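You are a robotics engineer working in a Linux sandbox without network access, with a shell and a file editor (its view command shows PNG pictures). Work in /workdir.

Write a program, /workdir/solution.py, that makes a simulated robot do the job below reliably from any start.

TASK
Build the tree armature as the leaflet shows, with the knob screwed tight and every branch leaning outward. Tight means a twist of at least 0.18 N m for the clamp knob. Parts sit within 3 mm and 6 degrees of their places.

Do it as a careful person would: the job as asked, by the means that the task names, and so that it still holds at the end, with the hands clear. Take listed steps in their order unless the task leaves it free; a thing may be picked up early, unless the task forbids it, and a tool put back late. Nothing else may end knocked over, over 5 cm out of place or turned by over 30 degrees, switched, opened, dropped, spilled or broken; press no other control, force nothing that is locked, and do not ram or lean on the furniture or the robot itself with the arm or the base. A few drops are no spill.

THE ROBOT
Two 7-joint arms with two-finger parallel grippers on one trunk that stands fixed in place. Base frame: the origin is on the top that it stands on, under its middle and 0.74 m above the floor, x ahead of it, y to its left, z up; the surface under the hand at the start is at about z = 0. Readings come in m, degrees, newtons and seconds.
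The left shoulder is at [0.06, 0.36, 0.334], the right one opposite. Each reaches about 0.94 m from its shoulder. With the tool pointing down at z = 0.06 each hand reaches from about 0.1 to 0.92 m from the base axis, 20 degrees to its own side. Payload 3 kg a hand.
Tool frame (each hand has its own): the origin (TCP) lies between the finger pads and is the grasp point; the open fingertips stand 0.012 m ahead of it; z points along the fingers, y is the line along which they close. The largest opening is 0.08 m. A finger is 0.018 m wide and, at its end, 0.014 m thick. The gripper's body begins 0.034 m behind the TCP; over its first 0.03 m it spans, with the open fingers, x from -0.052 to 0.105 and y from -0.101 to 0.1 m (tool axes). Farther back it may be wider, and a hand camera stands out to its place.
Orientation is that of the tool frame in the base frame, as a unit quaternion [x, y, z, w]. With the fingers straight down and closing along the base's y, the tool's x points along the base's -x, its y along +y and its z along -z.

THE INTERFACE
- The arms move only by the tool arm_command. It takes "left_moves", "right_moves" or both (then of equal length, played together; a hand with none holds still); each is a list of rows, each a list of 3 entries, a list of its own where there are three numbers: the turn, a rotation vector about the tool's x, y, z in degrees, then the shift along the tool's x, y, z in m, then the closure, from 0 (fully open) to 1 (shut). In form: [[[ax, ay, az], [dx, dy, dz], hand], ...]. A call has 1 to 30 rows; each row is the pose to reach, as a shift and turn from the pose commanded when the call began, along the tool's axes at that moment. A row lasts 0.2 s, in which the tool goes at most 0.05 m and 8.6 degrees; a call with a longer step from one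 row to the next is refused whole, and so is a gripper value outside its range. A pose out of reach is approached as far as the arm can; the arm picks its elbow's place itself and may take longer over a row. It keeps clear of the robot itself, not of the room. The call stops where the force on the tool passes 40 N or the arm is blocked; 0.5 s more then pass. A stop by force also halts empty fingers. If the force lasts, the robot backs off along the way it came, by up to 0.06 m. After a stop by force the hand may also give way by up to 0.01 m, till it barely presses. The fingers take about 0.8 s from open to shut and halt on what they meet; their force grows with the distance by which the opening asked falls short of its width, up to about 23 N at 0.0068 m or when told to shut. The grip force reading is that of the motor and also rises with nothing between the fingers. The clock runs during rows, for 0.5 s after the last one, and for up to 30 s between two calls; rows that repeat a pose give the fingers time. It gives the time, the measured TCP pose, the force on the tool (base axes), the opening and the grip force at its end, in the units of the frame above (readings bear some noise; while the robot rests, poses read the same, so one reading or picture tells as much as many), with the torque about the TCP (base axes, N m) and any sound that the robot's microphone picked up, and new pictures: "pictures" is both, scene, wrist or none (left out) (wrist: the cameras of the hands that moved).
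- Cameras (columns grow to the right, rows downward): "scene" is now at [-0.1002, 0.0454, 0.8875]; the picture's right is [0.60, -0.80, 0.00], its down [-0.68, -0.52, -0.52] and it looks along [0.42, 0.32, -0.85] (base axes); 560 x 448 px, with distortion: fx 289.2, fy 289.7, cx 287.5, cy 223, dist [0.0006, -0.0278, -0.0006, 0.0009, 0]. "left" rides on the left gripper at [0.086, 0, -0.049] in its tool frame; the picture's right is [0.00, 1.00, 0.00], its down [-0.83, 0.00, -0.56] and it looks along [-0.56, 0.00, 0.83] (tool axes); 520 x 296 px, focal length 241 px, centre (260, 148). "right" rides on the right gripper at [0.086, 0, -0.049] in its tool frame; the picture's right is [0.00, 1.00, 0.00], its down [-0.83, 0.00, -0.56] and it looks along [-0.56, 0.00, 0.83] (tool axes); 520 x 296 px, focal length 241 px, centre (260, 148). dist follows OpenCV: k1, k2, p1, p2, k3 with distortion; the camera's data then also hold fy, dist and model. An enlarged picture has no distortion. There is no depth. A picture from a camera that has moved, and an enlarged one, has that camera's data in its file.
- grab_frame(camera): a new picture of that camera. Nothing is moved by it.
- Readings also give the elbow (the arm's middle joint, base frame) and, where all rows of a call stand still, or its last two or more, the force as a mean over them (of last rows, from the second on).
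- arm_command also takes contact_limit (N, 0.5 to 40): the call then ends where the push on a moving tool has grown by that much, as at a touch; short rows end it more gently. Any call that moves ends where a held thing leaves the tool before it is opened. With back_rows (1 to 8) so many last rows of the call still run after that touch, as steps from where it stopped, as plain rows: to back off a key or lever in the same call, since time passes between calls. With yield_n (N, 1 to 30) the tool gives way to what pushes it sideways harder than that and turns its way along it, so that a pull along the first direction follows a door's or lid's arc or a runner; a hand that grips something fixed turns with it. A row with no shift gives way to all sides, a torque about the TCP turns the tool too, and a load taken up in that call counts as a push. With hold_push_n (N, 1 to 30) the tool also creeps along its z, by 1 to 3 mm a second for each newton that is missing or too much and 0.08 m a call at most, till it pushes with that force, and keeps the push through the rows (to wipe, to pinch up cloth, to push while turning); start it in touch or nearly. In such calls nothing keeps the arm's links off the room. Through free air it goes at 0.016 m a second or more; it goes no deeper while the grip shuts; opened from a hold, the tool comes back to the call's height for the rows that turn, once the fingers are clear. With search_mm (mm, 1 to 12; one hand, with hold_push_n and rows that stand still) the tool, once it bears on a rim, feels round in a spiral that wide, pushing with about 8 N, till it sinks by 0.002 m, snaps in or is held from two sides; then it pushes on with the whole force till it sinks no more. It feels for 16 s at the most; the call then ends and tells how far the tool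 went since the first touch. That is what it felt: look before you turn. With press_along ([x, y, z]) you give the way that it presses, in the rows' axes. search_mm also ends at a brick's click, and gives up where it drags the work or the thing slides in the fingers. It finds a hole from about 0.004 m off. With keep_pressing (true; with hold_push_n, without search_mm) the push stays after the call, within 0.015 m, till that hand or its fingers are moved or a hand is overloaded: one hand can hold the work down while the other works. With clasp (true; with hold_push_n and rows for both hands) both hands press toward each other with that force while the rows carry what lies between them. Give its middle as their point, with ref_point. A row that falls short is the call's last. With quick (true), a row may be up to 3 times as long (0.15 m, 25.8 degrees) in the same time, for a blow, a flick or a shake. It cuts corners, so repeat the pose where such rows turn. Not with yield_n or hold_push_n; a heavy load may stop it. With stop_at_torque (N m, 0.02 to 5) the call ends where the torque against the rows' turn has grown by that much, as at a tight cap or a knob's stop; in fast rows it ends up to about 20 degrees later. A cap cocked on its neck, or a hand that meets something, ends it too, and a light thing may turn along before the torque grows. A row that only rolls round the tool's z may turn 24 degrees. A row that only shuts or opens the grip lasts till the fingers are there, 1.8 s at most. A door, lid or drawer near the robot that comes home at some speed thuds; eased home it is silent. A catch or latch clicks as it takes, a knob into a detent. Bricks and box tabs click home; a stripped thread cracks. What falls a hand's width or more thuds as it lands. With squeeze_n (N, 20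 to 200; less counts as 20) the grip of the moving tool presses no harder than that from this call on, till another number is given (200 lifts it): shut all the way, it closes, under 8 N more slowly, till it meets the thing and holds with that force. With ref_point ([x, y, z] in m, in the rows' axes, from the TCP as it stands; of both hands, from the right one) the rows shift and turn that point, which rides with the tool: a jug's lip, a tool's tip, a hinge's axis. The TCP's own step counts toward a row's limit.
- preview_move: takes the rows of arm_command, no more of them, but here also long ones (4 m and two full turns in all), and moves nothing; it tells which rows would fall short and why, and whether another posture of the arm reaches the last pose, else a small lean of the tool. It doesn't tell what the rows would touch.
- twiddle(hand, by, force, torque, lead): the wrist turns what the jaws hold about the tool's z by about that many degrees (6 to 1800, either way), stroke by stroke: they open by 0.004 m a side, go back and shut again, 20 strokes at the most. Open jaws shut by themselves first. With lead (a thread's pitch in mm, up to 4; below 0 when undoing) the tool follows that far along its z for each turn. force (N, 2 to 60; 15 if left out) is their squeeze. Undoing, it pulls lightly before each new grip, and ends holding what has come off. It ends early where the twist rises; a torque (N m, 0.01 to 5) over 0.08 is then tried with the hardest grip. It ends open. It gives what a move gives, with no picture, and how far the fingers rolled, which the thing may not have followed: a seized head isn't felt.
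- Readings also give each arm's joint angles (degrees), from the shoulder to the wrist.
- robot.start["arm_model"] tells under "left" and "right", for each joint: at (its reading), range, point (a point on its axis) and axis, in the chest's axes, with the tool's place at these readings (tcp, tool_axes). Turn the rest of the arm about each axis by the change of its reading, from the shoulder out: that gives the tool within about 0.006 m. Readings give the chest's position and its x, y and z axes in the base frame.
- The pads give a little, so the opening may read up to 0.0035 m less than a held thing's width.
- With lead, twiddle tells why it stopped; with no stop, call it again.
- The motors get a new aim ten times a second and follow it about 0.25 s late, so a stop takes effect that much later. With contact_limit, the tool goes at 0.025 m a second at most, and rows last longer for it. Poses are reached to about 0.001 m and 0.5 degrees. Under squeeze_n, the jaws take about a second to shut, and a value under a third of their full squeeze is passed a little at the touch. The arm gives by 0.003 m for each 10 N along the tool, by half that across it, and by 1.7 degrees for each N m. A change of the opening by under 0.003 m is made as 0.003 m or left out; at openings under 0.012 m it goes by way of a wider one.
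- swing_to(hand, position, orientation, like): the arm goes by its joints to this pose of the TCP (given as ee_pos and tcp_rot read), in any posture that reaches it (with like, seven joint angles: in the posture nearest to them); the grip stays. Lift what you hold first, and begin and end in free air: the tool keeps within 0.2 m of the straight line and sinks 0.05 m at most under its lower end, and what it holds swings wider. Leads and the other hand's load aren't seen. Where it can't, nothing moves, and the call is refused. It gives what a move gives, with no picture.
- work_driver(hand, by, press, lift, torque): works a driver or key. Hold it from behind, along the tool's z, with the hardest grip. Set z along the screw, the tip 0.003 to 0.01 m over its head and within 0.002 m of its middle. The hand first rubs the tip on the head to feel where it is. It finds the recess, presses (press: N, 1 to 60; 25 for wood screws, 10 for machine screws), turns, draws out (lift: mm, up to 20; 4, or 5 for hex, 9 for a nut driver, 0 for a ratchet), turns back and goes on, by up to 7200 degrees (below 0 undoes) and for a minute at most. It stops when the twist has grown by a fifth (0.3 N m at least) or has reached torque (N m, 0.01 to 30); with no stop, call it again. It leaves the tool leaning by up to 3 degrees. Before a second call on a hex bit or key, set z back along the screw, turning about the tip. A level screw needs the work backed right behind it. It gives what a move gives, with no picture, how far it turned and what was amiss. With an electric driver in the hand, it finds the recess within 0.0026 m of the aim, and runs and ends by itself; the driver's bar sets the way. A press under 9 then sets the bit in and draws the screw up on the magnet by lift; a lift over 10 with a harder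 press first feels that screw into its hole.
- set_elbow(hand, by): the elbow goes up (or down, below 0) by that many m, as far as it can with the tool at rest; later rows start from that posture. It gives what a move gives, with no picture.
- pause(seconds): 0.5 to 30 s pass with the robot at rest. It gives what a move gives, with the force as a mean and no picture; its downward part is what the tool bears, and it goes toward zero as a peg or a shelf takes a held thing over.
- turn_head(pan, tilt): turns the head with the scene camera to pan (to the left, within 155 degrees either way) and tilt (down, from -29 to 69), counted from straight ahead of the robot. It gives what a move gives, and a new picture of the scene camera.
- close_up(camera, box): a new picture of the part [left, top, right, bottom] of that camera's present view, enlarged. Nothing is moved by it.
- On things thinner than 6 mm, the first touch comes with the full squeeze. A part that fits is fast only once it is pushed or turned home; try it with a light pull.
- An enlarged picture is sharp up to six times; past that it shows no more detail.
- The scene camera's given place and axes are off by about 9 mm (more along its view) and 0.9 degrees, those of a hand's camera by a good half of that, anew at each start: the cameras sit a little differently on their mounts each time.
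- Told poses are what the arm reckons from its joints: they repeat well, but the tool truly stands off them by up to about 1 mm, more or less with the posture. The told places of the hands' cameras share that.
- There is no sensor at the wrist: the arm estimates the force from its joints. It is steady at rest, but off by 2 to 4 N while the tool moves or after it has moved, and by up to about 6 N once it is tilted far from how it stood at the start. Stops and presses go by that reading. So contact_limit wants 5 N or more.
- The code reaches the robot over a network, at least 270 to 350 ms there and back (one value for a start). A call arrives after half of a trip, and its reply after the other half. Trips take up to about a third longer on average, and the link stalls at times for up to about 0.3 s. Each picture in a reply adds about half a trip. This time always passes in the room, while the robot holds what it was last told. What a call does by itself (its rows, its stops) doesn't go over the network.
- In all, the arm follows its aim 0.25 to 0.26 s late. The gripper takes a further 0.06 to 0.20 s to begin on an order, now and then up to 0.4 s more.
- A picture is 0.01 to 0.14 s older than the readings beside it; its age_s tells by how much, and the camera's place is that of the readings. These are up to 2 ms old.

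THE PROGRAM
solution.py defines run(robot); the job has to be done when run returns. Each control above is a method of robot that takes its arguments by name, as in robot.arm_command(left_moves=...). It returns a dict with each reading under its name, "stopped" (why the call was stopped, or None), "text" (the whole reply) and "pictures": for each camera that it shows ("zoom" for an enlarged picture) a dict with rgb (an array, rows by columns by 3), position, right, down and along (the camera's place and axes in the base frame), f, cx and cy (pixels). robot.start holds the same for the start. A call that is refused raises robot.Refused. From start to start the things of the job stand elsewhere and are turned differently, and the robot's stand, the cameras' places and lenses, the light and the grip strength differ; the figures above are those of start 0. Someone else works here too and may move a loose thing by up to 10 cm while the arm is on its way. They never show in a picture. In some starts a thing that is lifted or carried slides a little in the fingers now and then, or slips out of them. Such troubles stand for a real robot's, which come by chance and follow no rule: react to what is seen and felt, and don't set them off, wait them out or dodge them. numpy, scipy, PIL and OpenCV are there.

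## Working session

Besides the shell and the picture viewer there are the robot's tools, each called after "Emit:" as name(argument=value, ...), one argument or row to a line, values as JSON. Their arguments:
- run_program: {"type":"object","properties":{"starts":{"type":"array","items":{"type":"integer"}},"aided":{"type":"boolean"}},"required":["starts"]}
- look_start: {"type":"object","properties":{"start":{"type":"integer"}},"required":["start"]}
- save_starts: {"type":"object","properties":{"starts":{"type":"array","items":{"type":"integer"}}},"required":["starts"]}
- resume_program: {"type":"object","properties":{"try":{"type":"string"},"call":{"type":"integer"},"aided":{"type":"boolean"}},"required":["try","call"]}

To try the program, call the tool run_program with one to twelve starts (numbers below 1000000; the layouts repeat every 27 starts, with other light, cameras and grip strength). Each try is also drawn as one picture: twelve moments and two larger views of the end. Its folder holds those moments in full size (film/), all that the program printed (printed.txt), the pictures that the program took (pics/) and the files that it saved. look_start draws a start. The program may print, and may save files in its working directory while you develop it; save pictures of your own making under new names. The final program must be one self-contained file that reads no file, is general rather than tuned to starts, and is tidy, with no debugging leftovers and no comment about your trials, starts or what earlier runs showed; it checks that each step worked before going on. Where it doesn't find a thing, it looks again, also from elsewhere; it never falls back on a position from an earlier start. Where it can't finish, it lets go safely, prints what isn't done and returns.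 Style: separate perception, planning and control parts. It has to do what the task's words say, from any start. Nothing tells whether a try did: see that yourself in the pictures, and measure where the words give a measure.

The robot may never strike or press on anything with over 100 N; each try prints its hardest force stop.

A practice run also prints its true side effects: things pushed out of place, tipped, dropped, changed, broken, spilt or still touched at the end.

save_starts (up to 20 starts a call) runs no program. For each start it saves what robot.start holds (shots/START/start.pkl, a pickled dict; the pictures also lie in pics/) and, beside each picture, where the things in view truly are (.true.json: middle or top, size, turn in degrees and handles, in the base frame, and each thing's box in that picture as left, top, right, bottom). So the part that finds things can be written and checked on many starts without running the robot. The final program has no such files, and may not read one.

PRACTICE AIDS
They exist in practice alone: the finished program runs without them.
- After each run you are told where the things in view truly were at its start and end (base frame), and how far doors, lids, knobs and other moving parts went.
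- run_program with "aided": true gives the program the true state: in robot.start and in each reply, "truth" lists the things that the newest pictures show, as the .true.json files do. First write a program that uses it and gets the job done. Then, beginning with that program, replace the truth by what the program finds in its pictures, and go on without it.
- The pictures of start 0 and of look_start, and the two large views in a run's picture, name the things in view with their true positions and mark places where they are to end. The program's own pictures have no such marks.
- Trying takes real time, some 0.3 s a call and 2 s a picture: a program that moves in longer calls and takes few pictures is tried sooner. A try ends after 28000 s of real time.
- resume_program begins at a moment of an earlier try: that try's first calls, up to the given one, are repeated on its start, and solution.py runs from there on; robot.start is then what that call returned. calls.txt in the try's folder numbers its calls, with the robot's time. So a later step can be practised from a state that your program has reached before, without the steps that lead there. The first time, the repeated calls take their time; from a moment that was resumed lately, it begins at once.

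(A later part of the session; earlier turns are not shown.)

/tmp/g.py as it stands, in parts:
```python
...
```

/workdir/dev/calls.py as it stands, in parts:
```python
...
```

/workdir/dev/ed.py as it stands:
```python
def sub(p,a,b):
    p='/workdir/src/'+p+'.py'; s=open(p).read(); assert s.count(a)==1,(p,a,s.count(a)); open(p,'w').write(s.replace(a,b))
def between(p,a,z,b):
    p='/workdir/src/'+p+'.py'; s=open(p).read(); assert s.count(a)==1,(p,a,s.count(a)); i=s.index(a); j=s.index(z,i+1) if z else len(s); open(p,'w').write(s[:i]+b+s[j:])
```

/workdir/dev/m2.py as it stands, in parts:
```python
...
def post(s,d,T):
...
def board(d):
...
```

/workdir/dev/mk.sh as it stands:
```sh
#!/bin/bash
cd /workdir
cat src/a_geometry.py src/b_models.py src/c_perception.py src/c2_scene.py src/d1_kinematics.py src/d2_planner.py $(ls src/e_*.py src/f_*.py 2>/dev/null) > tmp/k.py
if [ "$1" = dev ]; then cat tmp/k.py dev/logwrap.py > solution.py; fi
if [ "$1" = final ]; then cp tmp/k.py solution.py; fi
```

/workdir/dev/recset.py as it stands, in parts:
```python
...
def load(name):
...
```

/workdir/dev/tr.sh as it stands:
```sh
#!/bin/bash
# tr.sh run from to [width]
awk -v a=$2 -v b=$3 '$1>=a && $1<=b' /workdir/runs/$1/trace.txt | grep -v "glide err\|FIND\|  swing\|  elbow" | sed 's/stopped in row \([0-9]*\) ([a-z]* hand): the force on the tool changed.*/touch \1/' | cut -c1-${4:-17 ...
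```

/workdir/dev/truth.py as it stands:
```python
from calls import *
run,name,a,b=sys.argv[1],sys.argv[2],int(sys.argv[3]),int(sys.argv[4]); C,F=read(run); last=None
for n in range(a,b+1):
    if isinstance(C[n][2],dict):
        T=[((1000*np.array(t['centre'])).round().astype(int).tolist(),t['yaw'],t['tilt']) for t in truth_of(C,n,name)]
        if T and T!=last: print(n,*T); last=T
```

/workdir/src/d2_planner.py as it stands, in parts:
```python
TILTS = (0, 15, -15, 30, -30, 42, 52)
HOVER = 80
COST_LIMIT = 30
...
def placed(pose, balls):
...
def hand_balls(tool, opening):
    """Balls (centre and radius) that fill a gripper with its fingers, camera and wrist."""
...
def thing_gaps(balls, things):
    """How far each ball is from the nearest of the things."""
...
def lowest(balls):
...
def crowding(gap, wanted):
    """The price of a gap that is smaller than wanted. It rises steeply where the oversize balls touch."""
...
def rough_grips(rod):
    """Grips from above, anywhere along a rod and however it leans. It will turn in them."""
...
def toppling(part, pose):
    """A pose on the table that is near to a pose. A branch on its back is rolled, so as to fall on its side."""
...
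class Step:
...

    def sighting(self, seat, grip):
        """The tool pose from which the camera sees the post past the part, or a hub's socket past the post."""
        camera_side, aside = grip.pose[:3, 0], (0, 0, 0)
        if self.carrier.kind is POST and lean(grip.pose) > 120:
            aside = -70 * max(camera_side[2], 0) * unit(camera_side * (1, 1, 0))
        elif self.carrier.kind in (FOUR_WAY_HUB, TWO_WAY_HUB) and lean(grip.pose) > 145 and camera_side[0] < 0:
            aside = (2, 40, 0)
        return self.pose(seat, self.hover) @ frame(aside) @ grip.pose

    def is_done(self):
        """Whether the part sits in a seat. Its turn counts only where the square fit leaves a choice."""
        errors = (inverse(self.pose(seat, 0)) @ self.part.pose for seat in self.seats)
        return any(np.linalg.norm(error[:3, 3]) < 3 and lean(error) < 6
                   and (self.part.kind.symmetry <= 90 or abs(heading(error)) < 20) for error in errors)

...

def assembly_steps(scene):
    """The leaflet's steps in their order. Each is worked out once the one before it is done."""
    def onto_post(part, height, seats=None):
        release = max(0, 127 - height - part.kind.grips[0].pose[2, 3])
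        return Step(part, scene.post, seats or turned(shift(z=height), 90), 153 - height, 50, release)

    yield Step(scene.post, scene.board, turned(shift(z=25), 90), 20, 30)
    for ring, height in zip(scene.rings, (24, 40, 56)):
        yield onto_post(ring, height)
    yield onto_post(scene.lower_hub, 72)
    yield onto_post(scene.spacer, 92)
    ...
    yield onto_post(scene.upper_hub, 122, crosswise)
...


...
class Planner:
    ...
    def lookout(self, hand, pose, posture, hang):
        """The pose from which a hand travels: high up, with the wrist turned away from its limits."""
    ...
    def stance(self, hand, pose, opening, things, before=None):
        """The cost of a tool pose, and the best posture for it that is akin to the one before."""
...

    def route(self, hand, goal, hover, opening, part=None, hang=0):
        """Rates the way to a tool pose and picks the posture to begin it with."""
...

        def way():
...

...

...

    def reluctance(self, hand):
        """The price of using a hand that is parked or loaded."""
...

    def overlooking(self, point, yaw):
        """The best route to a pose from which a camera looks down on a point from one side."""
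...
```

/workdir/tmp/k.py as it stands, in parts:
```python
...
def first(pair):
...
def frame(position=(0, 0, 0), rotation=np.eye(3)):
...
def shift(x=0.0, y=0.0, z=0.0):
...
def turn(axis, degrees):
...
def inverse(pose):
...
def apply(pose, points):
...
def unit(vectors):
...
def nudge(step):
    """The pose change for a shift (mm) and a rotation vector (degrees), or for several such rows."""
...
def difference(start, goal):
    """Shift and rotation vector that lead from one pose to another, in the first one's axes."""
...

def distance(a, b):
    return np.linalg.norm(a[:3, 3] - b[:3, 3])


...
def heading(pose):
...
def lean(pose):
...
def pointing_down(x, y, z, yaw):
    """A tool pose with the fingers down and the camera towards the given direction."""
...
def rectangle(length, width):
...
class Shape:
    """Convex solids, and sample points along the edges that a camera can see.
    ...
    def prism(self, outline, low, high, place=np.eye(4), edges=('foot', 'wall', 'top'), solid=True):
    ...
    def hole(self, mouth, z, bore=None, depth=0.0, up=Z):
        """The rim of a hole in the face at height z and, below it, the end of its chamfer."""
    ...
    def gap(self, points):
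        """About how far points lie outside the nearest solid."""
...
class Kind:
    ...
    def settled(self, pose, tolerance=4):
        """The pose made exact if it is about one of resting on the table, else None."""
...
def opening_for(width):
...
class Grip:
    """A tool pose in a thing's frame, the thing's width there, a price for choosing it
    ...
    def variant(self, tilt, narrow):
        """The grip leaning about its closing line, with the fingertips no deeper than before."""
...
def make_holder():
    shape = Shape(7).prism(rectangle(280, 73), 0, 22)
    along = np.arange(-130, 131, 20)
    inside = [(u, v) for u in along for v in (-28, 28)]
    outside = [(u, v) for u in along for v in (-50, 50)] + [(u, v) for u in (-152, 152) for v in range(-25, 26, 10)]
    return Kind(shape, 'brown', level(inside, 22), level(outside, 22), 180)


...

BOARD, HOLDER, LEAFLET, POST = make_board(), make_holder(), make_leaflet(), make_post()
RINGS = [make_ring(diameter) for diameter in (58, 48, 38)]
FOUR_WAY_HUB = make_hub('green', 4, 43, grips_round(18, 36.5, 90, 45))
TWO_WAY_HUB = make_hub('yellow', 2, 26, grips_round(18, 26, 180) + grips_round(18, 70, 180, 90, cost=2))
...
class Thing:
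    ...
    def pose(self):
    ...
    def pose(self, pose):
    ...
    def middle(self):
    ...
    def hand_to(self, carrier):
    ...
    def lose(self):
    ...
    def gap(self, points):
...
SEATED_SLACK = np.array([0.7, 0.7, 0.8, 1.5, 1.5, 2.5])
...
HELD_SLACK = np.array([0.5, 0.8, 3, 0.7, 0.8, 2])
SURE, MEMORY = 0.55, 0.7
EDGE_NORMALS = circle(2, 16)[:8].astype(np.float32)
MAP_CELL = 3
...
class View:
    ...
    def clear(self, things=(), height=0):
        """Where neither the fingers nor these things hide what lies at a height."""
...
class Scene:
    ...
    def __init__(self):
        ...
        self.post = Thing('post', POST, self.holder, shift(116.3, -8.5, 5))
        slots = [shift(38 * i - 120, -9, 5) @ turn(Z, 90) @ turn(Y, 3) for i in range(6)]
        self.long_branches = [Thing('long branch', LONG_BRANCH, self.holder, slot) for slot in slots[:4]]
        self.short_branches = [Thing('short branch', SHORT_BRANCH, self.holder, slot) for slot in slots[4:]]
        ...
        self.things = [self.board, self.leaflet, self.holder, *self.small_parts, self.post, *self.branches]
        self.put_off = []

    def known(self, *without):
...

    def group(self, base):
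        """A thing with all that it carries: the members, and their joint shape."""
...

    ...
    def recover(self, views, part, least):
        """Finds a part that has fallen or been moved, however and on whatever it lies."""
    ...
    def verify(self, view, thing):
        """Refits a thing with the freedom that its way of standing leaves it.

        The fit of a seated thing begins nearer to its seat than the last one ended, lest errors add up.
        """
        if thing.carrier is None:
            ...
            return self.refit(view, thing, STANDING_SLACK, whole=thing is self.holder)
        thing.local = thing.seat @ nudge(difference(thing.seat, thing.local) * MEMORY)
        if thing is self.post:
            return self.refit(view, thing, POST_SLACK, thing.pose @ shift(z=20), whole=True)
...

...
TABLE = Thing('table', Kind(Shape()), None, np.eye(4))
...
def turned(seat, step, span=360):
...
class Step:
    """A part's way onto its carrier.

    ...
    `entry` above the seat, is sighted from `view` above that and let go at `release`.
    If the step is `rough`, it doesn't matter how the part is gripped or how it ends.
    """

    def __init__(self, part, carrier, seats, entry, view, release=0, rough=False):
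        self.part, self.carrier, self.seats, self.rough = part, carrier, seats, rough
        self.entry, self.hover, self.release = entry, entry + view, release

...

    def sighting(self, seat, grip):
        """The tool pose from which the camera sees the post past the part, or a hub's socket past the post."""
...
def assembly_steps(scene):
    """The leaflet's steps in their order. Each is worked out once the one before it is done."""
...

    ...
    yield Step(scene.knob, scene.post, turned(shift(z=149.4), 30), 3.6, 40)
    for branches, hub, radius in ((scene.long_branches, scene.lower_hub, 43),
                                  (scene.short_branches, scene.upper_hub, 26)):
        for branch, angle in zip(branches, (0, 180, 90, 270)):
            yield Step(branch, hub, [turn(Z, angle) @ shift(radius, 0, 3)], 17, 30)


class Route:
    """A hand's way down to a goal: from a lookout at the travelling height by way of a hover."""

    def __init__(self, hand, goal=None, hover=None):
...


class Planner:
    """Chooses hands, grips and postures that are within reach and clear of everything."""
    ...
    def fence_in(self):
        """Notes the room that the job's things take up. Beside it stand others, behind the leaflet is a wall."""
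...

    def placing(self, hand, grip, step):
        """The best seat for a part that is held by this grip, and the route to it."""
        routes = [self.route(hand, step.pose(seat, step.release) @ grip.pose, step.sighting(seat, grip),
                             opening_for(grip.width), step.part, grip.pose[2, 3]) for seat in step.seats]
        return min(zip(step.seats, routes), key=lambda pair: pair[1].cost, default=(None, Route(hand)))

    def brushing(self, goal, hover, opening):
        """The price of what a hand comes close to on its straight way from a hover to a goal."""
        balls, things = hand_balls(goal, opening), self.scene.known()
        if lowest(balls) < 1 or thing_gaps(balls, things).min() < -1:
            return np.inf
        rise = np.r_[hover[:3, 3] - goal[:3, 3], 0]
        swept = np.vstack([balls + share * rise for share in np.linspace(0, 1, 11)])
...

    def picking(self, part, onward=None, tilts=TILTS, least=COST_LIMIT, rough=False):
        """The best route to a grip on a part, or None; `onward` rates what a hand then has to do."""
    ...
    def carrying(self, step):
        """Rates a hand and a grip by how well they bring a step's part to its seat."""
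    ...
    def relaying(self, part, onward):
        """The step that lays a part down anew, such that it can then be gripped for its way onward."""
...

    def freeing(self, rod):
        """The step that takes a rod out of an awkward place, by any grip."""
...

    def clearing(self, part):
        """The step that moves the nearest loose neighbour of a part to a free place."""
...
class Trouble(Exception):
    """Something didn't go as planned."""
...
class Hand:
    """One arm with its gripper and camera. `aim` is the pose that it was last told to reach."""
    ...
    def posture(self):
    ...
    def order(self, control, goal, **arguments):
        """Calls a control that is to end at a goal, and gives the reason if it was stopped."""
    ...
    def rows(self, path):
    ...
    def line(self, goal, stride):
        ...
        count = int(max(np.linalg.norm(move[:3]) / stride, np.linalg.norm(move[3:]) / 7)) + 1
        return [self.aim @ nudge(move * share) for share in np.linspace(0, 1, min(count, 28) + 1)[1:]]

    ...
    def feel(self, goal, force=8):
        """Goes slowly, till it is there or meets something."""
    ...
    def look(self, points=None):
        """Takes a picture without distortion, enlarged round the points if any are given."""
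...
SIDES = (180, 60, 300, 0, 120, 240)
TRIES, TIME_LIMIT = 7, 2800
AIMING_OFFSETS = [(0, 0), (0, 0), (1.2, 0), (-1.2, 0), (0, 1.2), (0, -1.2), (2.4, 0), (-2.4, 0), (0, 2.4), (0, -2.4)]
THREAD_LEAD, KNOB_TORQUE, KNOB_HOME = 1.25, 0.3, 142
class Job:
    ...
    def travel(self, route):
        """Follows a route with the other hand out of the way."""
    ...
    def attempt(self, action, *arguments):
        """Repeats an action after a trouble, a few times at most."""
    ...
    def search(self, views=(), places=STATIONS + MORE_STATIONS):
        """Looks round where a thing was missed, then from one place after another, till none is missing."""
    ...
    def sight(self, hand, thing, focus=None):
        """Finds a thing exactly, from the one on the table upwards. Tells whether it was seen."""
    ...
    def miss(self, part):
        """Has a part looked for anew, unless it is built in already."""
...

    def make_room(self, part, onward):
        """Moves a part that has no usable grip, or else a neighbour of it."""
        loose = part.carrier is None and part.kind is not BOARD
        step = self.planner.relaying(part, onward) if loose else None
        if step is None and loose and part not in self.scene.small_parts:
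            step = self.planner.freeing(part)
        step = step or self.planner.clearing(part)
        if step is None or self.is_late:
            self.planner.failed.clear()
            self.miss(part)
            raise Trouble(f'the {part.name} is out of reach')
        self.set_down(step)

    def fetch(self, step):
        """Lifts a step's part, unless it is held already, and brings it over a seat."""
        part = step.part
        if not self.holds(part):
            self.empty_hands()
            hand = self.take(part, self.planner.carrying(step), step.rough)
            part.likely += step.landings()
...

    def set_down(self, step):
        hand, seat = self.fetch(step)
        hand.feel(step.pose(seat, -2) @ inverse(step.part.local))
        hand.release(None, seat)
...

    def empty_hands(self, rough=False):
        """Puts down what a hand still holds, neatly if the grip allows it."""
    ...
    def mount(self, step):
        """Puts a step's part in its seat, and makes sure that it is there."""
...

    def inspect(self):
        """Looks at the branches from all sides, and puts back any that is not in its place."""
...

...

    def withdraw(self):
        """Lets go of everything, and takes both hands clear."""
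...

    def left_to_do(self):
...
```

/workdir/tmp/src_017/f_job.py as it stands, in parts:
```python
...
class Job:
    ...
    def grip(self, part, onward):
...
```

View /workdir/tmp/m.png

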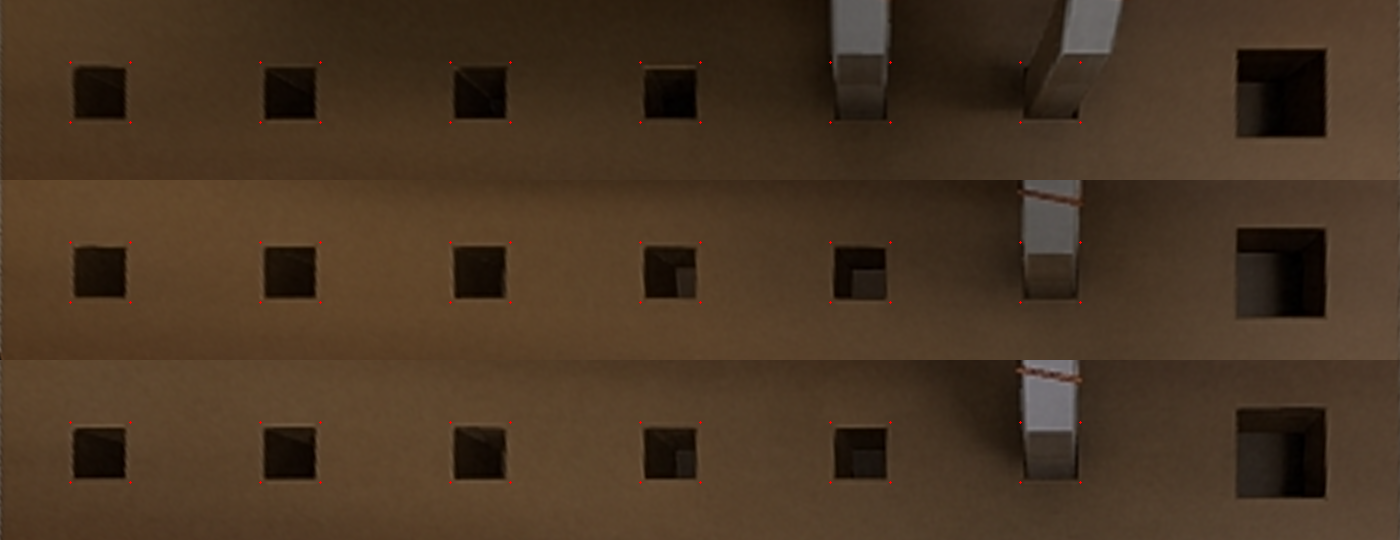

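```bash
cd /workdir/dev; python - <<'E'
from ed import *
sub('c2_scene','''        thing.local = thing.seat @ nudge(difference(thing.seat, thing.local) * MEMORY)
''','''        thing.local = thing.seat @ nudge(np.clip(difference(thing.seat, thing.local), -PLAY, PLAY))
''')
sub('c2_scene','''        The fit of a seated thing begins nearer to its seat than the last one ended, lest errors add up.
''','''        The fit of a seated thing begins within the play of its seat, lest errors add up.
''')
sub('c_perception','SURE, MEMORY = 0.55, 0.7\n','PLAY = 2 * SEATED_SLACK\nSURE = 0.55\n')
sub('b_models','''    shape = Shape(7).prism(rectangle(280, 73), 0, 22)
''','''    shape = Shape(7).prism(rectangle(280, 73), 0, 22)
    shape.spacing, shape.range = 2.5, 250
    for slot in SLOTS:
        shape.hole(rectangle(10.4, 10.4) + slot[:2, 3], 22)
''')
sub('b_models','''BOARD, HOLDER, LEAFLET, POST =''','''SLOTS = [shift(x, -8.5, 5) for x in range(-120, 71, 38)]
BOARD, HOLDER, LEAFLET, POST =''')
sub('c2_scene','''        slots = [shift(38 * i - 120, -9, 5) @ turn(Z, 90) @ turn(Y, 3) for i in range(6)]
''','''        slots = [slot @ shift(y=-0.5) @ turn(Z, 90) @ turn(Y, 3) for slot in SLOTS]
''')
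between('d2_planner','''    for branches, hub, radius in ((scene''','''class Route:''','''    for branches, hub, radius in ((scene.long_branches, scene.lower_hub, 43),
                                  (scene.short_branches, scene.upper_hub, 26)):
        sockets = turned(shift(radius, 0, 3), 360 // len(branches))
        sockets.sort(key=lambda seat: -(hub.pose @ seat)[:3, 0] @ (1, 0.4, 0))
        for branch in branches:
            yield Step(branch, hub, sockets, 17, 30, ranked=True)


''')
sub('d2_planner','''    If the step is `rough`, it doesn't matter how the part is gripped or how it ends.
''','''    If the seats are `ranked`, the first free one is preferred. If the step is `rough`,
    it doesn't matter how the part is gripped or how it ends.
''')
sub('d2_planner','''release=0, rough=False):
        self.part, self.carrier, self.seats, self.rough = part, carrier, seats, rough
''','''release=0, ranked=False, rough=False):
        self.part, self.carrier, self.seats, self.ranked, self.rough = part, carrier, seats, ranked, rough
''')
between('d2_planner','''    def placing(self''','''    def brushing(self''','''    def placing(self, hand, grip, step):
        """The best free seat for a part that is held by this grip, and the route to it."""
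        best = None, Route(hand)
        for rank, seat in enumerate(self.scene.free(step.carrier, step.seats, step.part)):
            route = self.route(hand, step.pose(seat, step.release) @ grip.pose, step.sighting(seat, grip),
                               opening_for(grip.width), step.part, grip.pose[2, 3])
            route.cost += 5 * (step.ranked and rank > 0)
            if route.cost < best[1].cost:
                best = seat, route
        return best

''')
sub('c2_scene','''    def group(self, base):''','''    def free(self, carrier, seats, part):
        """Those of a carrier's seats that no other part has taken."""
        taken = [thing.local for thing in self.known(part) if thing.carrier is carrier]
        return [seat for seat in seats if all(distance(seat, other) > 5 for other in taken)]

    def group(self, base):''')
sub('d2_planner','''    def freeing(self, rod):''','''    def shelving(self, branch):
        """The step that stands a fallen branch in the holder again, where it can be gripped from above."""
        def room(seat):
            return min(other.gap(apply(holder.pose @ seat, branch.kind.inside)).min() for other in others)

        holder, others = self.scene.holder, self.scene.known(branch, self.scene.holder)
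        slots = self.scene.free(holder, SLOTS, branch)
        seats = [slot @ turn(Z, angle) for slot in slots[:1] + slots[1:][-1:] for angle in range(0, 360, 90)]
        step = Step(branch, holder, [seat for seat in seats if room(seat) > 20], 17, 30)
        return step if self.picking(branch, self.carrying(step)) or self.relaying(branch, self.carrying(step)) else None

    def freeing(self, rod):''')
between('f_job','''    def make_room(self''','''    def fetch(self''','''    def make_room(self, part, onward):
        """Moves a part that has no usable grip, or else a neighbour of it."""
        planner, loose = self.planner, part.carrier is None and part.kind is not BOARD
        step = planner.relaying(part, onward) if loose else None
        if loose and part in self.scene.branches:
            step = step or planner.shelving(part)
        if loose and part not in self.scene.small_parts:
            step = step or planner.freeing(part)
        step = step or planner.clearing(part)
        if step is None or self.is_late:
            planner.failed.clear()
            self.miss(part)
            raise Trouble(f'the {part.name} is out of reach')
        if step.carrier is TABLE:
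            self.set_down(step)
        else:
            self.mount(step)

''')
sub('f_job','''AIMING_OFFSETS = [(0, 0), (0, 0), (1.2, 0), (-1.2, 0), (0, 1.2), (0, -1.2), (2.4, 0), (-2.4, 0), (0, 2.4), (0, -2.4)]''','''AIMING_OFFSETS = [(0, 0), (0, 0), (0, 1.7), (0, -1.7), (1.7, 0), (-1.7, 0), *rectangle(4.4, 4.4), (0, 3.5), (0, -3.5)]''')
sub('f_job','''        hand.feel(step.pose(seat, -2) @ inverse(step.part.local))''','''        hand.feel(step.pose(seat, step.release if step.rough else -2) @ inverse(step.part.local))''')
E
./mk.sh; cat > t_lie.py <<'E'
from recset import *
import k,time,pickle
class Lk:
    def __init__(s,st): s.reading=st
def case(n):
    sc,part,V,close,c,T=load(n); run=n.rsplit('_',1)[0]
    st=pickle.load(open(f'/workdir/runs/{run}/log.pkl','rb'))[2]
    st['pictures']=pickle.load(open('/workdir/shots/3/start.pkl','rb'))['pictures']
    hands=[Hand(Lk(st),h) for h in ('left','right')]
    res=pickle.load(open(f'/workdir/tmp/rec/{n}.pkl','rb'))[0]['result']
    if res is None: sc.recover(V[:5],part,0.4)
    else: part.pose=res; part.likely=[res]
    if part.pose is None: return None
    part.pose=part.kind.settled(part.pose) if part.kind.settled(part.pose) is not None else part.pose
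    for b in sc.branches:
        if b is not part and b.pose is not None:
            hub=sc.lower_hub if b in sc.long_branches else sc.upper_hub
            if b.pose[2,3]>80: b.hand_to(hub)
            elif lean(b.pose)<8: b.hand_to(sc.holder)
    pl=Planner(sc,hands); pl.fence_in()
    for s in assembly_steps(sc):
        if s.part is part: return sc,part,pl,s,c
def tell(pl,r,s):
    if not r: return None
    seat,ro=pl.placing(r.hand,r.grip,s)
    return '%s tilt %.0f z %.0f cost %.1f+%.1f+%.1f to %.0f (tilt %.0f)'%(r.hand.side[0],180-lean(r.goal),r.grip.pose[2,3],r.grip.cost,r.cost,ro.cost,heading(s.pose(seat,0)),180-lean(ro.goal))
if __name__=='__main__':
  for n in sys.argv[1:]:
    x=case(n)
    if x is None: print(n,'not found'); continue
    sc,part,pl,s,c=x; t0=time.time(); r=pl.picking(part,pl.carrying(s)); out='direct %s'%tell(pl,r,s)
    if r is None:
        x=pl.relaying(part,pl.carrying(s)); out='relay %s'%(x and x.seats[0][:2,3])
        if not x and part in sc.branches: x=pl.shelving(part); out='shelve %s'%(x and tell(pl,pl.picking(part,pl.carrying(x)),x))
        if not x: x=pl.freeing(part); out='free %s'%(x and tell(pl,pl.picking(part,pl.carrying(x),rough=True),x))
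        if not x: x=pl.clearing(part); out='clear %s'%(x and x.part.name)
    print(n[9:],part.name[:5],part.middle.round(),'err %.0f'%np.linalg.norm(part.middle-c),'up %.1f'%part.pose[2,1],out,'%.0fs'%(time.time()-t0),flush=True)
E
P=022_start; (python t_lie.py ${P}81_491 ${P}81_705 ${P}83_360 ${P}83_769 ${P}83_943 ${P}85_320 ${P}85_519 ${P}88_522 ${P}90_198 ${P}90_1086 > /tmp/a.txt 2>&1 & python t_lie.py ${P}91_421 ${P}94_533 ${P}94_684 ${P}91_543 ${P}93_556 ${P}86_381 ${P}88_312 ${P}84_720 ${P}94_415 ${P}90_1013 > /tmp/b.txt 2>&1; wait); cat /tmp/a.txt /tmp/b.txt
```

```text
81_491 short [444. 597.  17.] err 3 up 0.0 clear None 1s
81_705 short [378. 379.  18.] err 1 up -0.0 free l tilt 15 z 53 cost 2.2+0.3+0.2 to 81 (tilt 34) 15s
83_360 long  [496. 614.  16.] err 0 up 0.0 shelve l tilt 27 z 92 cost 4.0+1.7+1.6 to -179 (tilt 46) 3s
83_769 short [473. 338.   8.] err 90 up 0.2 clear None 2s
83_943 short [262.  22.   6.] err 3 up -0.1 shelve l tilt 20 z 67 cost 3.5+1.4+1.2 to -89 (tilt 50) 7s
85_320 long  [484. 669.  15.] err 1 up -0.1 direct l tilt 40 z 66 cost 3.5+3.9+5.2 to 9 (tilt 32) 1s
85_519 long  [261. 641.   5.] err 1 up 0.0 direct l tilt 42 z 68 cost 4.0+18.6+2.4 to -4 (tilt 19) 3s
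88_522 long  [376.  -5.   5.] err 2 up -0.1 shelve l tilt 9 z 52 cost 7.6+2.0+1.3 to -88 (tilt 52) 9s
90_198 post [239. 639.  11.] err 1 up 0.0 direct l tilt 18 z 125 cost 5.0+13.8+2.2 to -92 (tilt 75) 3s
90_1086 short [399.  63.   4.] err 3 up 0.1 free l tilt 0 z 31 cost 1.7+0.5+0.0 to -160 (tilt 30) 20s
91_421 long  [475. 286.   5.] err 1 up -1.0 free l tilt 52 z 30 cost 10.6+11.6+0.1 to -43 (tilt 52) 3s
94_533 long  [419. 338.   5.] err 2 up -1.0 clear two-way hub 6s
94_684 short [500. 399.   5.] err 1 up -1.0 clear two-way hub 4s
91_543 short [461. 300.   5.] err 202 up -1.0 clear None 1s
93_556 short [469. 627.  20.] err 1 up -0.9 relay [250.5 600.7] 6s
86_381 long  [496. 742.  16.] err 1 up 0.0 direct l tilt 41 z 66 cost 3.5+5.1+5.7 to 9 (tilt 32) 1s
88_312 long  [523. 621.  16.] err 1 up 0.0 shelve l tilt 11 z 91 cost 3.5+1.3+3.7 to -178 (tilt 61) 6s
84_720 short [478. 597.   5.] err 1 up -1.0 relay [268.4 611.3] 5s
94_415 long  [451. 633.  17.] err 1 up -0.0 shelve l tilt 27 z 92 cost 4.0+1.6+3.0 to 178 (tilt 46) 4s
90_1013 short [447. 503.  15.] err 1 up -0.0 direct l tilt 38 z 67 cost 3.5+1.0+8.8 to -96 (tilt 50) 1s
```

```bash
cd /workdir/dev; cat > t_why.py <<'E'
from t_lie import *
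ims=[]
for n in sys.argv[1:]:
    sc,part,pl,s,c=case(n); rows=[]
    for g0 in rough_grips(part)+part.kind.grips:
        for tilt in TILTS:
            g=g0.variant(tilt,True); goal=part.pose@g.pose
            if lean(goal)<115: continue
            hover=frame(HOVER*unit(Z-goal[2,1]*goal[:3,1]))@goal; balls=hand_balls(goal,g.opening); rise=np.r_[hover[:3,3]-goal[:3,3],0]
            sw=np.vstack([balls+x*rise for x in np.linspace(0,1,11)])
            gaps=[(round(float(thing_gaps(sw,[t]).min()),1),t.name,int(thing_gaps(sw,[t]).argmin()%len(balls))) for t in sc.known()]
            rows.append((min(min(gaps)[0],lowest(balls)),tilt,goal,hover,g,sorted(gaps)[:2],lowest(balls)))
    rows.sort(key=lambda r:-r[0]); print(n,part.middle)
    for m,tilt,goal,hover,g,gaps,low in rows[:4]:
        print('  tilt',tilt,goal[:3,3],'yaw %.0f'%heading(goal),gaps,'low %.1f'%low,[round(pl.route(h,goal,hover,g.opening,part).cost,1) for h in pl.hands])
    im=np.full((450,450,3),255,np.uint8); o=part.middle[:2]
    P=lambda p:((np.array(p)[...,:2]-o)*(1,-1)*1.3+225).astype(np.int32)
    for t in sc.known():
        for so in t.shape.solids: cv2.polylines(im,[cv2.convexHull(P(apply(t.pose,so)))],True,(0,0,255) if t is part else (0,0,0))
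    ims.append(im)
cv2.imwrite('/workdir/tmp/m.png',np.hstack(ims))
E
P=022_start; python t_why.py ${P}81_491 ${P}94_533 ${P}94_684
```

```text
022_start81_491 [444.2 596.9  16.7]
  tilt 30 [441.2 603.2  17.2] yaw -65 [(-2.4, 'holder', 8), (-0.8, 'short branch', 70)] low 3.8 [inf, inf]
  tilt 0 [448.3 588.1  24.5] yaw -65 [(-3.0, 'holder', 88), (-2.3, 'short branch', 84)] low 11.2 [inf, inf]
  tilt -15 [437.8 610.5  15.9] yaw 115 [(-3.8, 'holder', 27), (-2.3, 'short branch', 41)] low 2.8 [inf, inf]
  tilt 15 [437.8 610.5  15.9] yaw -65 [(-3.8, 'holder', 6), (-2.3, 'short branch', 70)] low 2.8 [inf, inf]
022_start94_533 [418.7 338.1   4.5]
  tilt 0 [400.4 355.7  15. ] yaw -13 [(-1.8, 'short branch', 40), (-0.9, 'four-way hub', 84)] low 3.0 [48.5, inf]
  tilt 0 [400.4 355.7  15. ] yaw 167 [(-1.8, 'short branch', 71), (-0.9, 'four-way hub', 72)] low 3.0 [48.5, inf]
  tilt 0 [408.6 351.7  15. ] yaw -26 [(-2.4, 'board', 3), (-0.7, 'four-way hub', 71)] low 3.0 [inf, inf]
  tilt 0 [408.6 351.7  15. ] yaw 154 [(-2.4, 'board', 22), (-0.7, 'four-way hub', 40)] low 3.0 [inf, inf]
022_start94_684 [499.8 398.5   4.5]
  tilt 30 [494.3 412.1  17.9] yaw 54 [(-11.5, 'short branch', 56), (-9.5, 'leaflet', 71)] low 4.5 [inf, inf]
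  tilt 30 [494.3 412.1  10.4] yaw 54 [(-12.9, 'leaflet', 71), (-11.5, 'short branch', 56)] low -3.0 [inf, inf]
  tilt 42 [488.2 385.4  16.9] yaw -86 [(-13.0, 'short branch', 83), (-9.4, 'leaflet', 57)] low 3.6 [inf, inf]
  tilt 42 [488.2 385.4  18.9] yaw -86 [(-13.0, 'short branch', 83), (-9.4, 'leaflet', 57)] low 5.6 [inf, inf]
```

View /workdir/tmp/m.png

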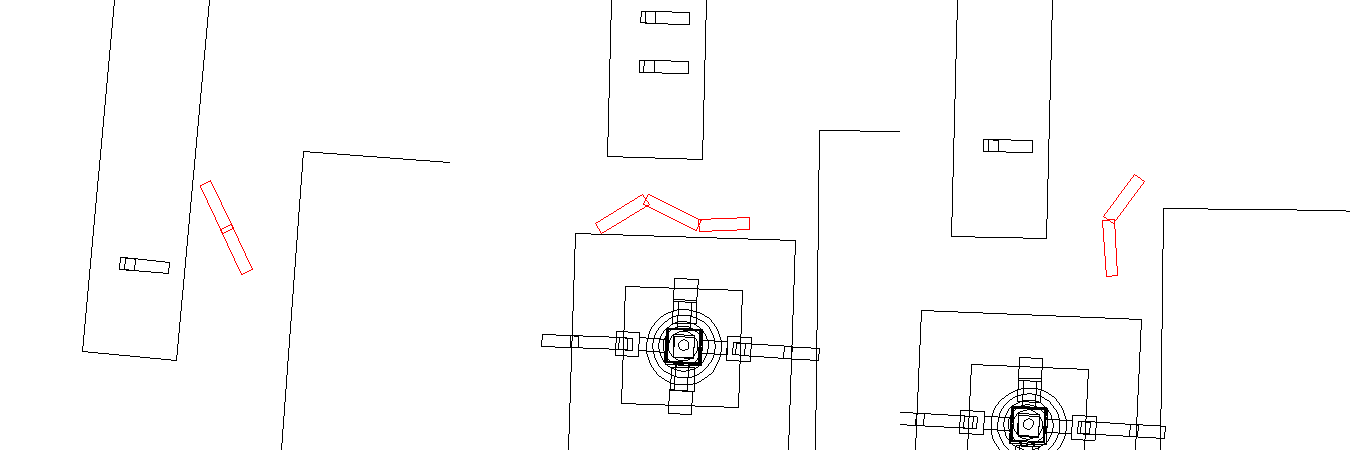

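```bash
cd /workdir/dev; python - <<'E'
from ed import *
between('d2_planner','def rough_grips(rod):','def toppling(','''def rough_grips(rod):
    """Grips from above, anywhere along a rod, also aslant and however it leans. It will turn in them."""
    spine, width = apply(rod.pose, rod.kind.inside), rod.kind.grips[0].width
    grips = []
    for point, way in zip(spine, np.gradient(spine, axis=0)):
        yaw = np.degrees(np.arctan2(way[1], way[0]))
        for side, slant, height in itertools.product((0, 180), (0, 20, -20, 40, -40), (3, 15 - width / 2)):
            pose = inverse(rod.pose) @ pointing_down(*point + height * Z, yaw + side + slant)
            cost = np.linalg.norm(point - rod.middle) / 15 + abs(slant) / 5 + height / 4
            spread = width / 2 + 0.42 * abs(slant)
            grips.append(Grip(pose, width, cost, width + spread + 12, spread))
    return grips


''')
E
./mk.sh; P=022_start; (python t_lie.py ${P}81_491 ${P}94_684 > /tmp/a.txt 2>&1 & python t_lie.py ${P}91_421 ${P}94_533  > /tmp/b.txt 2>&1; wait); cat /tmp/a.txt /tmp/b.txt
```

```text
81_491 short [444. 597.  17.] err 3 up 0.0 free l tilt 0 z 6 cost 8.5+1.7+0.2 to -37 (tilt 30) 11s
94_684 short [500. 399.   5.] err 1 up -1.0 free l tilt 30 z 30 cost 9.5+2.1+0.1 to -41 (tilt 30) 10s
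91_421 long  [475. 286.   5.] err 1 up -1.0 free l tilt 15 z 55 cost 12.7+3.3+0.1 to -88 (tilt 15) 12s
94_533 long  [419. 338.   5.] err 2 up -1.0 clear two-way hub 10s
```

```bash
cd /workdir/dev; python - <<'E'
from ed import *
sub('d2_planner','''def assembly_steps(scene):
    """The leaflet's steps in their order. Each is worked out once the one before it is done."""''','''def trunk_steps(scene):
    """The leaflet's steps up to the knob, in their order. Each is worked out once the one before it is done."""''')
between('d2_planner','''    for branches, hub, radius in ((scene''','''class Route:''','''

def branch_steps(branches, hub, radius):
    """The steps that fill a hub's sockets with branches that lean outward, the farthest socket first."""
    sockets = turned(shift(radius, 0, 3), 360 // len(branches))
    sockets.sort(key=lambda seat: -(hub.pose @ seat)[:3, 0] @ (1, 0.4, 0))
    return [Step(branch, hub, sockets, 17, 30, ranked=True) for branch in branches]


''')
sub('c2_scene','self.put_off = []','self.put_off = set()')
sub('f_job','TRIES, TIME_LIMIT = 7, 2800','TRIES, TIME_LIMIT = 7, 3600')
between('f_job','''    def inspect(self):''','''    def withdraw(self):''','''    def complete(self, step):
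        if step not in self.done:
            self.attempt(self.mount, step)
            self.done.append(step)

    def add_branches(self, steps):
        """Mounts branches. One that gives trouble gets a second turn after the others."""
        for step in 2 * steps:
            try:
                self.scene.put_off.discard(step.part)
                self.complete(step)
            except Trouble as trouble:
                print(f'Leaving a branch for now: {trouble}')
                self.scene.put_off.add(step.part)

    def inspect(self):
        """Looks at the branches from all sides. One that is not seen in its place no longer counts as done."""
        scene = self.scene
        doubtful = [step for step in self.done if step.part in scene.branches]
        self.empty_hands()
        for yaw in SIDES:
            self.search()
            route = self.planner.overlooking(scene.board.middle, yaw)
            if doubtful and self.travel(route) and self.sight(route.hand, scene.post):
                view = route.hand.look(np.vstack([step.part.corners for step in doubtful]))
                doubtful = [step for step in doubtful if not (scene.verify(view, step.part) and step.is_done())]
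        for step in doubtful:
            self.done.remove(step)
            step.part.lose()

    def build(self):
        scene = self.scene
        self.attempt(self.survey)
        self.attempt(self.place_board)
        for step in trunk_steps(scene):
            self.complete(step)
        self.attempt(self.tighten)
        long_steps = branch_steps(scene.long_branches, scene.lower_hub, 43)
        short_steps = branch_steps(scene.short_branches, scene.upper_hub, 26)
        for _ in range(3):
            self.add_branches(long_steps)
            self.add_branches(short_steps)
            self.attempt(self.inspect)
            if not self.left_to_do() or self.is_late:
                break

''')
E
sed -i 's/for s in assembly_steps(sc):/for s in [*trunk_steps(sc),*branch_steps(sc.long_branches,sc.lower_hub,43),*branch_steps(sc.short_branches,sc.upper_hub,26)]:/' t_lie.py
./mk.sh; grep -n "assembly_steps" *.py | cut -c1-100; grep -H "force on the tool passed\|blocked" ../runs/022_start*/trace.txt | grep STOPPED | cut -c1-110; python /tmp/g.py 022_start85:702 022_start90:1037 | cut -c1-120,260-420; python calls.py 022_start85:699-702 022_start90:1033-1037 | cut -c1-110
```

```text
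t_br.py:9:    for step in assembly_steps(sc):
t_sock.py:11:pl=Planner(sc,hands); pl.fence_in(); steps=list(assembly_steps(sc))[8:]
../runs/022_start85/trace.txt:702 1820s STOPPED arm_command stopped in row 7 (left hand): the force on the too
../runs/022_start90/trace.txt:1037 2614s STOPPED arm_command stopped in row 9 (left hand): the force on the to
../runs/022_start91/trace.txt:190 377s STOPPED arm_command stopped in row 1 (left hand): the force on the tool
022_start85:702 [386. 151. 192.] yaw 2 tilt 45 [  37.2   11.5  -11.   126.4   13.7   86.5 -162.3] ['stopped in row 7 (le'] [2.1, 1.6, 1.8] [-0.16, -0.13, 0.08]
   hand [('two-way hub', np.float64(12.6), array([ 5., 14.,  8.])), ('knob', np.float64(9.0), array([-5., 14.,  8.]))]
   links []
022_start90:1037 [404.  40. 121.] yaw 99 tilt 5 [ 47.   10.6  -3.4 140.4  -4.2  33.2 -34.2] ['stopped in row 9 (left han.2, -2.4, 2.4] [0.64, -0.06, -0.08]
   hand [('long branch', np.float64(12.2), array([ 87.,   0., -49.]))]
   links []
022_start85
699 arm_c l [272. 670. 322.] yaw 123 tilt 45 [-47. -32.   8. 157. -49.  60. -69.] 
700 swing l [386. 148. 349.] yaw 10 tilt 45 [  34.   -2.  -11.  118.   16.  105. -151.] like [  39.   -2.  -15
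702 arm_c l [386. 151. 192.] yaw 2 tilt 45 [  37.   12.  -11.  126.   14.   86. -162.]  stopped in row 7 (left
022_start90
1033 arm_c l [468. 506. 100.] yaw -172 tilt 0 [-32.   9.  11. 150.  -4.  22.  -8.] 
1034 arm_c l [468. 506. 323.] yaw -172 tilt 0 [-30. -19.  10. 140.   4.  59. -15.] 
1035 swing l [403.  39. 364.] yaw 98 tilt 3 [ 48. -13.  -4. 128.  -2.  68. -37.] like [ 48. -13.  -4. 128.  -3
1037 arm_c l [404.  40. 121.] yaw 99 tilt 5 [ 47.  11.  -3. 140.  -4.  33. -34.]  stopped in row 9 (left hand)
```

```bash
cd /workdir/dev; ./tr.sh 022_start85 655 705 140 | tail -9;  python truth.py 022_start85 "long branch" 697 704 | cut -c1-160; python truth.py 022_start85 "hub" 699 704 | cut -c1-160;  echo; ./tr.sh 022_start90 1025 1045 140; python truth.py 022_start90 "branch" 1034 1038 | cut -c1-220; python truth.py 022_start90 "board" 1030 1040 | cut -c1-220; echo; ./tr.sh 022_start91 183 196 260
```

```text
687 1781s   preview left hand would fall short: row 1, 2, 3, 4 (row 1: the arm would meet the robot's body; short by 0.198 m and 0.0 degrees
687 1781s NOWAY left 12.92804322095341 [265.7 593.6  16.9]
694 1793s   fit  long branch 0.92/74 [-1.2  0.3  0.6 -0.   0.7  0. ] at [257.9 691.6   4.2] 
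694 1793s   verified long branch True [262.5 632.7   4.2] lean 90
696 1808s   feel err [-0.1  0.4 -0.   0.1 -0.2  0.1] at [272.6 670.   16.5] F [2.  0.7 2.5] w 22.0 
696 1808s REACH long branch left tilt 45 yaw 123 cost 3.2 [-52.1  23.3   8.5 148.9 -92.9  47.2 -11.9]
697 1810s   grip True at [272.6 670.1  16.6] F [2.1 1.  2.8] w 8.8 23.1
702 1820s STOPPED arm_command stopped in row 7 (left hand): the force on the tool passed its limit at 40 N (the readings are from after the 
702 1820s TROUBLE glide the left hand did not get through: stopped in row 7 (left hand): the force on the tool passed its limit at 40 N (the
697 ([370, 46, 147], -95.0, 6) ([263, 633, 5], -146.0, 90) ([453, 607, 55], -11.0, 3) ([446, 570, 55], -11.0, 3)
698 ([370, 46, 147], -95.0, 6) ([262, 632, 85], -146.0, 90) ([453, 607, 55], -11.0, 3) ([446, 570, 55], -11.0, 3)
699 ([370, 46, 147], -95.0, 6) ([262, 632, 311], -146.0, 90) ([453, 607, 55], -11.0, 3) ([446, 570, 55], -11.0, 3)
700 ([370, 46, 147], -95.0, 6) ([372, 174, 377], 94.0, 6) ([453, 607, 55], -11.0, 3) ([446, 570, 55], -11.0, 3)
701 ([370, 46, 147], -95.0, 6) ([373, 174, 378], 95.0, 6) ([453, 607, 55], -11.0, 3) ([446, 570, 55], -11.0, 3)
702 ([370, 46, 147], -95.0, 6) ([377, 178, 222], 87.0, 5) ([453, 607, 55], -11.0, 3) ([446, 570, 55], -11.0, 3)
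703 ([371, 46, 147], -95.0, 6) ([378, 178, 302], 87.0, 5) ([453, 607, 55], -11.0, 3) ([446, 570, 55], -11.0, 3)
704 ([371, 46, 147], -95.0, 6) ([376, 177, 382], 94.0, 6) ([453, 607, 55], -11.0, 3) ([446, 570, 55], -11.0, 3)
699 ([379, 121, 107], 85.0, 3) ([378, 119, 157], -94.0, 3)
702 ([378, 121, 107], 85.0, 3) ([377, 119, 157], -94.0, 3)
703 ([379, 121, 107], 85.0, 3) ([378, 119, 157], -94.0, 3)

1029 2583s   fit  short branch 0.90/98 [ 1.2 -0.8  0.2 -0.9 -2.5 -1.3] at [409.8 496.5  24.7] 
1029 2583s   verified short branch True [448.7 502.9  15.7] lean 85
1031 2601s   feel err [-0.1 -0.2  0.4 -0.   0.3  0.2] at [468.5 506.2  19.6] F [-0.9  0.6  1.5] w 25.9 
1031 2601s REACH short branch left tilt 0 yaw -172 cost 2.2 [-27.2  23.5   5.1 146.7 -11.7  10.3  -3.1]
1032 2603s   grip True at [468.4 506.2  19.7] F [-1.3  0.4  1.7] w 9.0 35.8
1037 2614s STOPPED arm_command stopped in row 9 (left hand): the force on the tool passed its limit at 40 N (the readings are from after the
1037 2614s TROUBLE glide the left hand did not get through: stopped in row 9 (left hand): the force on the tool passed its limit at 40 N (th
1043 2628s   feel err [-0.3  0.7 -3.3  0.1  0.2 -0.2] at [388.8  43.   19.5] F [ 1.1 -0.2  0.9] w 9.0 touch 18
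1045 2632s SET DOWN short branch False
1034 ([424, 325, 150], 84.0, 4) ([410, 178, 150], -96.0, 3) ([345, 260, 150], 174.0, 3) ([492, 243, 150], -6.0, 3) ([448, 503, 320], 30.0, 88) ([420, 475, 43], 1.0, 3)
1035 ([424, 325, 150], 84.0, 4) ([410, 178, 150], -96.0, 3) ([345, 260, 150], 174.0, 3) ([492, 243, 150], -6.0, 3) ([400, 60, 361], 63.0, 91) ([420, 475, 43], 1.0, 3)
1036 ([424, 325, 150], 84.0, 4) ([410, 178, 150], -96.0, 3) ([345, 260, 150], 174.0, 3) ([492, 243, 150], -6.0, 3) ([400, 60, 361], 55.0, 91) ([420, 475, 43], 1.0, 3)
1037 ([424, 321, 153], 84.0, 2) ([409, 174, 147], -96.0, 5) ([344, 255, 150], 174.0, 3) ([491, 240, 150], -6.0, 3) ([400, 61, 119], 84.0, 93) ([420, 475, 43], 1.0, 3)
1038 ([424, 325, 150], 84.0, 3) ([410, 179, 150], -96.0, 3) ([345, 260, 150], 174.0, 3) ([492, 245, 150], -6.0, 3) ([400, 62, 199], 83.0, 92) ([420, 475, 43], 1.0, 3)
1030 ([418, 252, 23], -95.0, 0)
1037 ([419, 252, 23], -95.0, 0)

187 369s   fit  four-way hub 0.89/489 [ 1.3  0.6  0.1 -0.   0.   0.1] at [238.6 639.5   0.1] 
189 376s   feel err [ 0.6  0.1  0.3  0.1 -0.2  0.2] at [238.1 639.2  19.9] F [0.3 1.6 0.6] w 53.9 
189 376s REACH four-way hub left tilt 15 yaw -142 cost 0.3 [-55.1  16.6  -2.1 156.4 -11.1  21.5  -8.1]
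190 377s STOPPED arm_command stopped in row 1 (left hand): the force on the tool passed its limit at 40 N (the readings are from after the stop); the commanded pose is now the mea
190 377s   grip True at [238.1 639.2  20. ] F [1.  1.6 1.2] w 36.3 23.3
196 388s   fit  board 0.83/121 [-0.1  0.8  0.2 -0.  -0.  -0.2] at [386.5 139.5   0.2] 
```

```bash
cd /workdir/dev; python - <<'E'
from ed import *
between('d2_planner','''    def sighting(self''','''    def is_done(self):''','''    def sighting(self, seat, grip):
        """The tool pose from which the camera sees the post past the part, or a hub's socket past the post.

        A branch that is held from the side may hang askew, and keeps its distance from the trunk.
        """
        camera_side, aside = grip.pose[:3, 0], (0, 0, 0)
        if self.carrier.kind is POST and lean(grip.pose) > 120:
            aside = -70 * max(camera_side[2], 0) * unit(camera_side * (1, 1, 0))
        elif self.carrier.kind in (FOUR_WAY_HUB, TWO_WAY_HUB):
            aside = (12, 0, 0) if lean(grip.pose) < 145 else (2, 40, 0) if camera_side[0] < 0 else aside
        return self.pose(seat, self.hover) @ frame(aside) @ grip.pose

''')
between('d2_planner','''    def route(self, hand''','''    def reluctance(self''','''    def route(self, hand, goal, hover, opening, part=None, load=np.zeros((0, 3))):
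        """Rates the way to a tool pose, with a load's points in the tool's frame, and picks the first posture."""
        route, things = Route(hand, goal, hover), self.scene.known(part)
        total = sum(COST_LIMIT for failed in self.failed if failed.hand is hand
                    and np.abs(difference(failed.goal, goal)).max() < 10)

        def way():
            yield from (goal, hover)
            hang = hover[2, 3] - apply(hover, load)[:, 2].min(initial=hover[2, 3])
            route.lookout = self.lookout(hand, hover, route.posture, hang)
            yield from (between(hover, route.lookout, 0.5), route.lookout)

        for pose in way():
            cost, route.posture = self.stance(hand, pose, opening, things, route.posture)
            total += cost
            if np.isinf(total):
                return route
        balls = np.vstack([hand_balls(np.eye(4), opening), np.c_[load, np.zeros(len(load))]])
        swept = [placed(pose, balls) for pose in between(hover, route.lookout, np.linspace(0, 1, 14))]
        route.cost = float(total + crowding(thing_gaps(np.vstack(swept), things).min(), 8))
        return route

    def station(self, hand, pose):
        return self.route(hand, pose, pose, 80, hand.load)

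''')
sub('d2_planner','''        best = None, Route(hand)
''','''        best, load = (None, Route(hand)), apply(inverse(grip.pose), step.part.shape.samples[::5, 0])
''')
sub('d2_planner','step.part, grip.pose[2, 3])','step.part, load)')
sub('a_geometry','''def distance(a, b):''','''def between(start, goal, share):
    """The pose at a share of the straight way from one pose to another, or the poses at several shares."""
    return start @ nudge(np.multiply.outer(share, difference(start, goal)))


def distance(a, b):''')
sub('e_control','''        return [self.aim @ nudge(move * share) for share in np.linspace(0, 1, min(count, 28) + 1)[1:]]''','''        return list(between(self.aim, goal, np.linspace(0, 1, min(count, 28) + 1)[1:]))''')
E
./mk.sh; cat t_mock.py
```

```text
from plot import *
import k,draw
class Fake:
    class Refused(Exception): pass
    def __init__(s,st): s.start=dict(st); s.st=dict(st); s.n=0
    def put(s,h,p):
        s.st=dict(s.st); s.st[h+'_ee_pos']=list(p[:3,3]/1000); s.st[h+'_tcp_rot']=list(Rotation.from_matrix(p[:3,:3]).as_quat()); s.st['stopped']=None
    def arm_command(s,**kw):
        for h in('left','right'):
            if h+'_moves' in kw:
                r=kw[h+'_moves']; assert len(r)<=30 or print('rows',len(r)) is None
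                s.put(h,tool(s.st,h)@nudge(np.r_[1000*np.array(r[-1][1]),r[-1][0]])); s.st[h+'_grip_width']=max(0.08*(1-r[-1][2]),s.w/1000 if r[-1][2]==1 else 0)
        return s.st
    def swing_to(s,hand,position,orientation,like):
        s.put(hand,frame(1000*np.array(position),Rotation.from_quat(orientation).as_matrix())); s.st[hand+'_joint angles']=like; s.sw=max(getattr(s,'sw',0),abs(like[2])); return s.st
    def preview_move(s,**kw): return dict(text="")
    def set_elbow(s,**kw): return s.st
    def twiddle(s,**kw): return dict(s.st,stopped='torque asked')
ims=[]
for s in sys.argv[1:]:
    t0=time.time(); st,sc=scene_of(s); st['pictures']=pickle.load(open('/workdir/shots/3/start.pkl','rb'))['pictures']
    F=Fake(st); F.w=0; job=Job(F); job.scene.__dict__.update(sc.__dict__); job.survey=job.planner.fence_in
    k.Hand.look=lambda s,p=None:1; k.Scene.refit=lambda *a,**kw:True; k.Scene.shows=lambda *a:True
    out=[]; pl=job.planner
    def reach(part,*a,_f=job.reach,**kw):
        r=_f(part,*a,**kw); F.w=r.grip.width; out.append(" %s:%s%.0f%s/%.1f"%(part.name[:3],r.hand.side[0],180-lean(r.goal),"b" if r.grip.pose[0,0]<0 and "branch" in part.name else "",r.cost)); return r
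    def fetch(step,_f=job.fetch):
        h,seat=_f(step); out.append('>%.1f'%pl.placing(h,Grip(inverse(step.part.local),h.opening),step)[1].cost)
        if step.part.kind is POST: ims.append(plot(job.scene,txt=str(int(s)%27)))
        return h,seat
    job.reach=reach; job.fetch=fetch
    try: job.build()
    except Trouble as e: out.append(' FAIL %s'%e)
    print(int(s)%27,job.scene.board.pose[:2,3],''.join(out),'%.0fs swivel %.0f'%(time.time()-t0,F.sw),flush=True)
draw.grid(ims,5)
```

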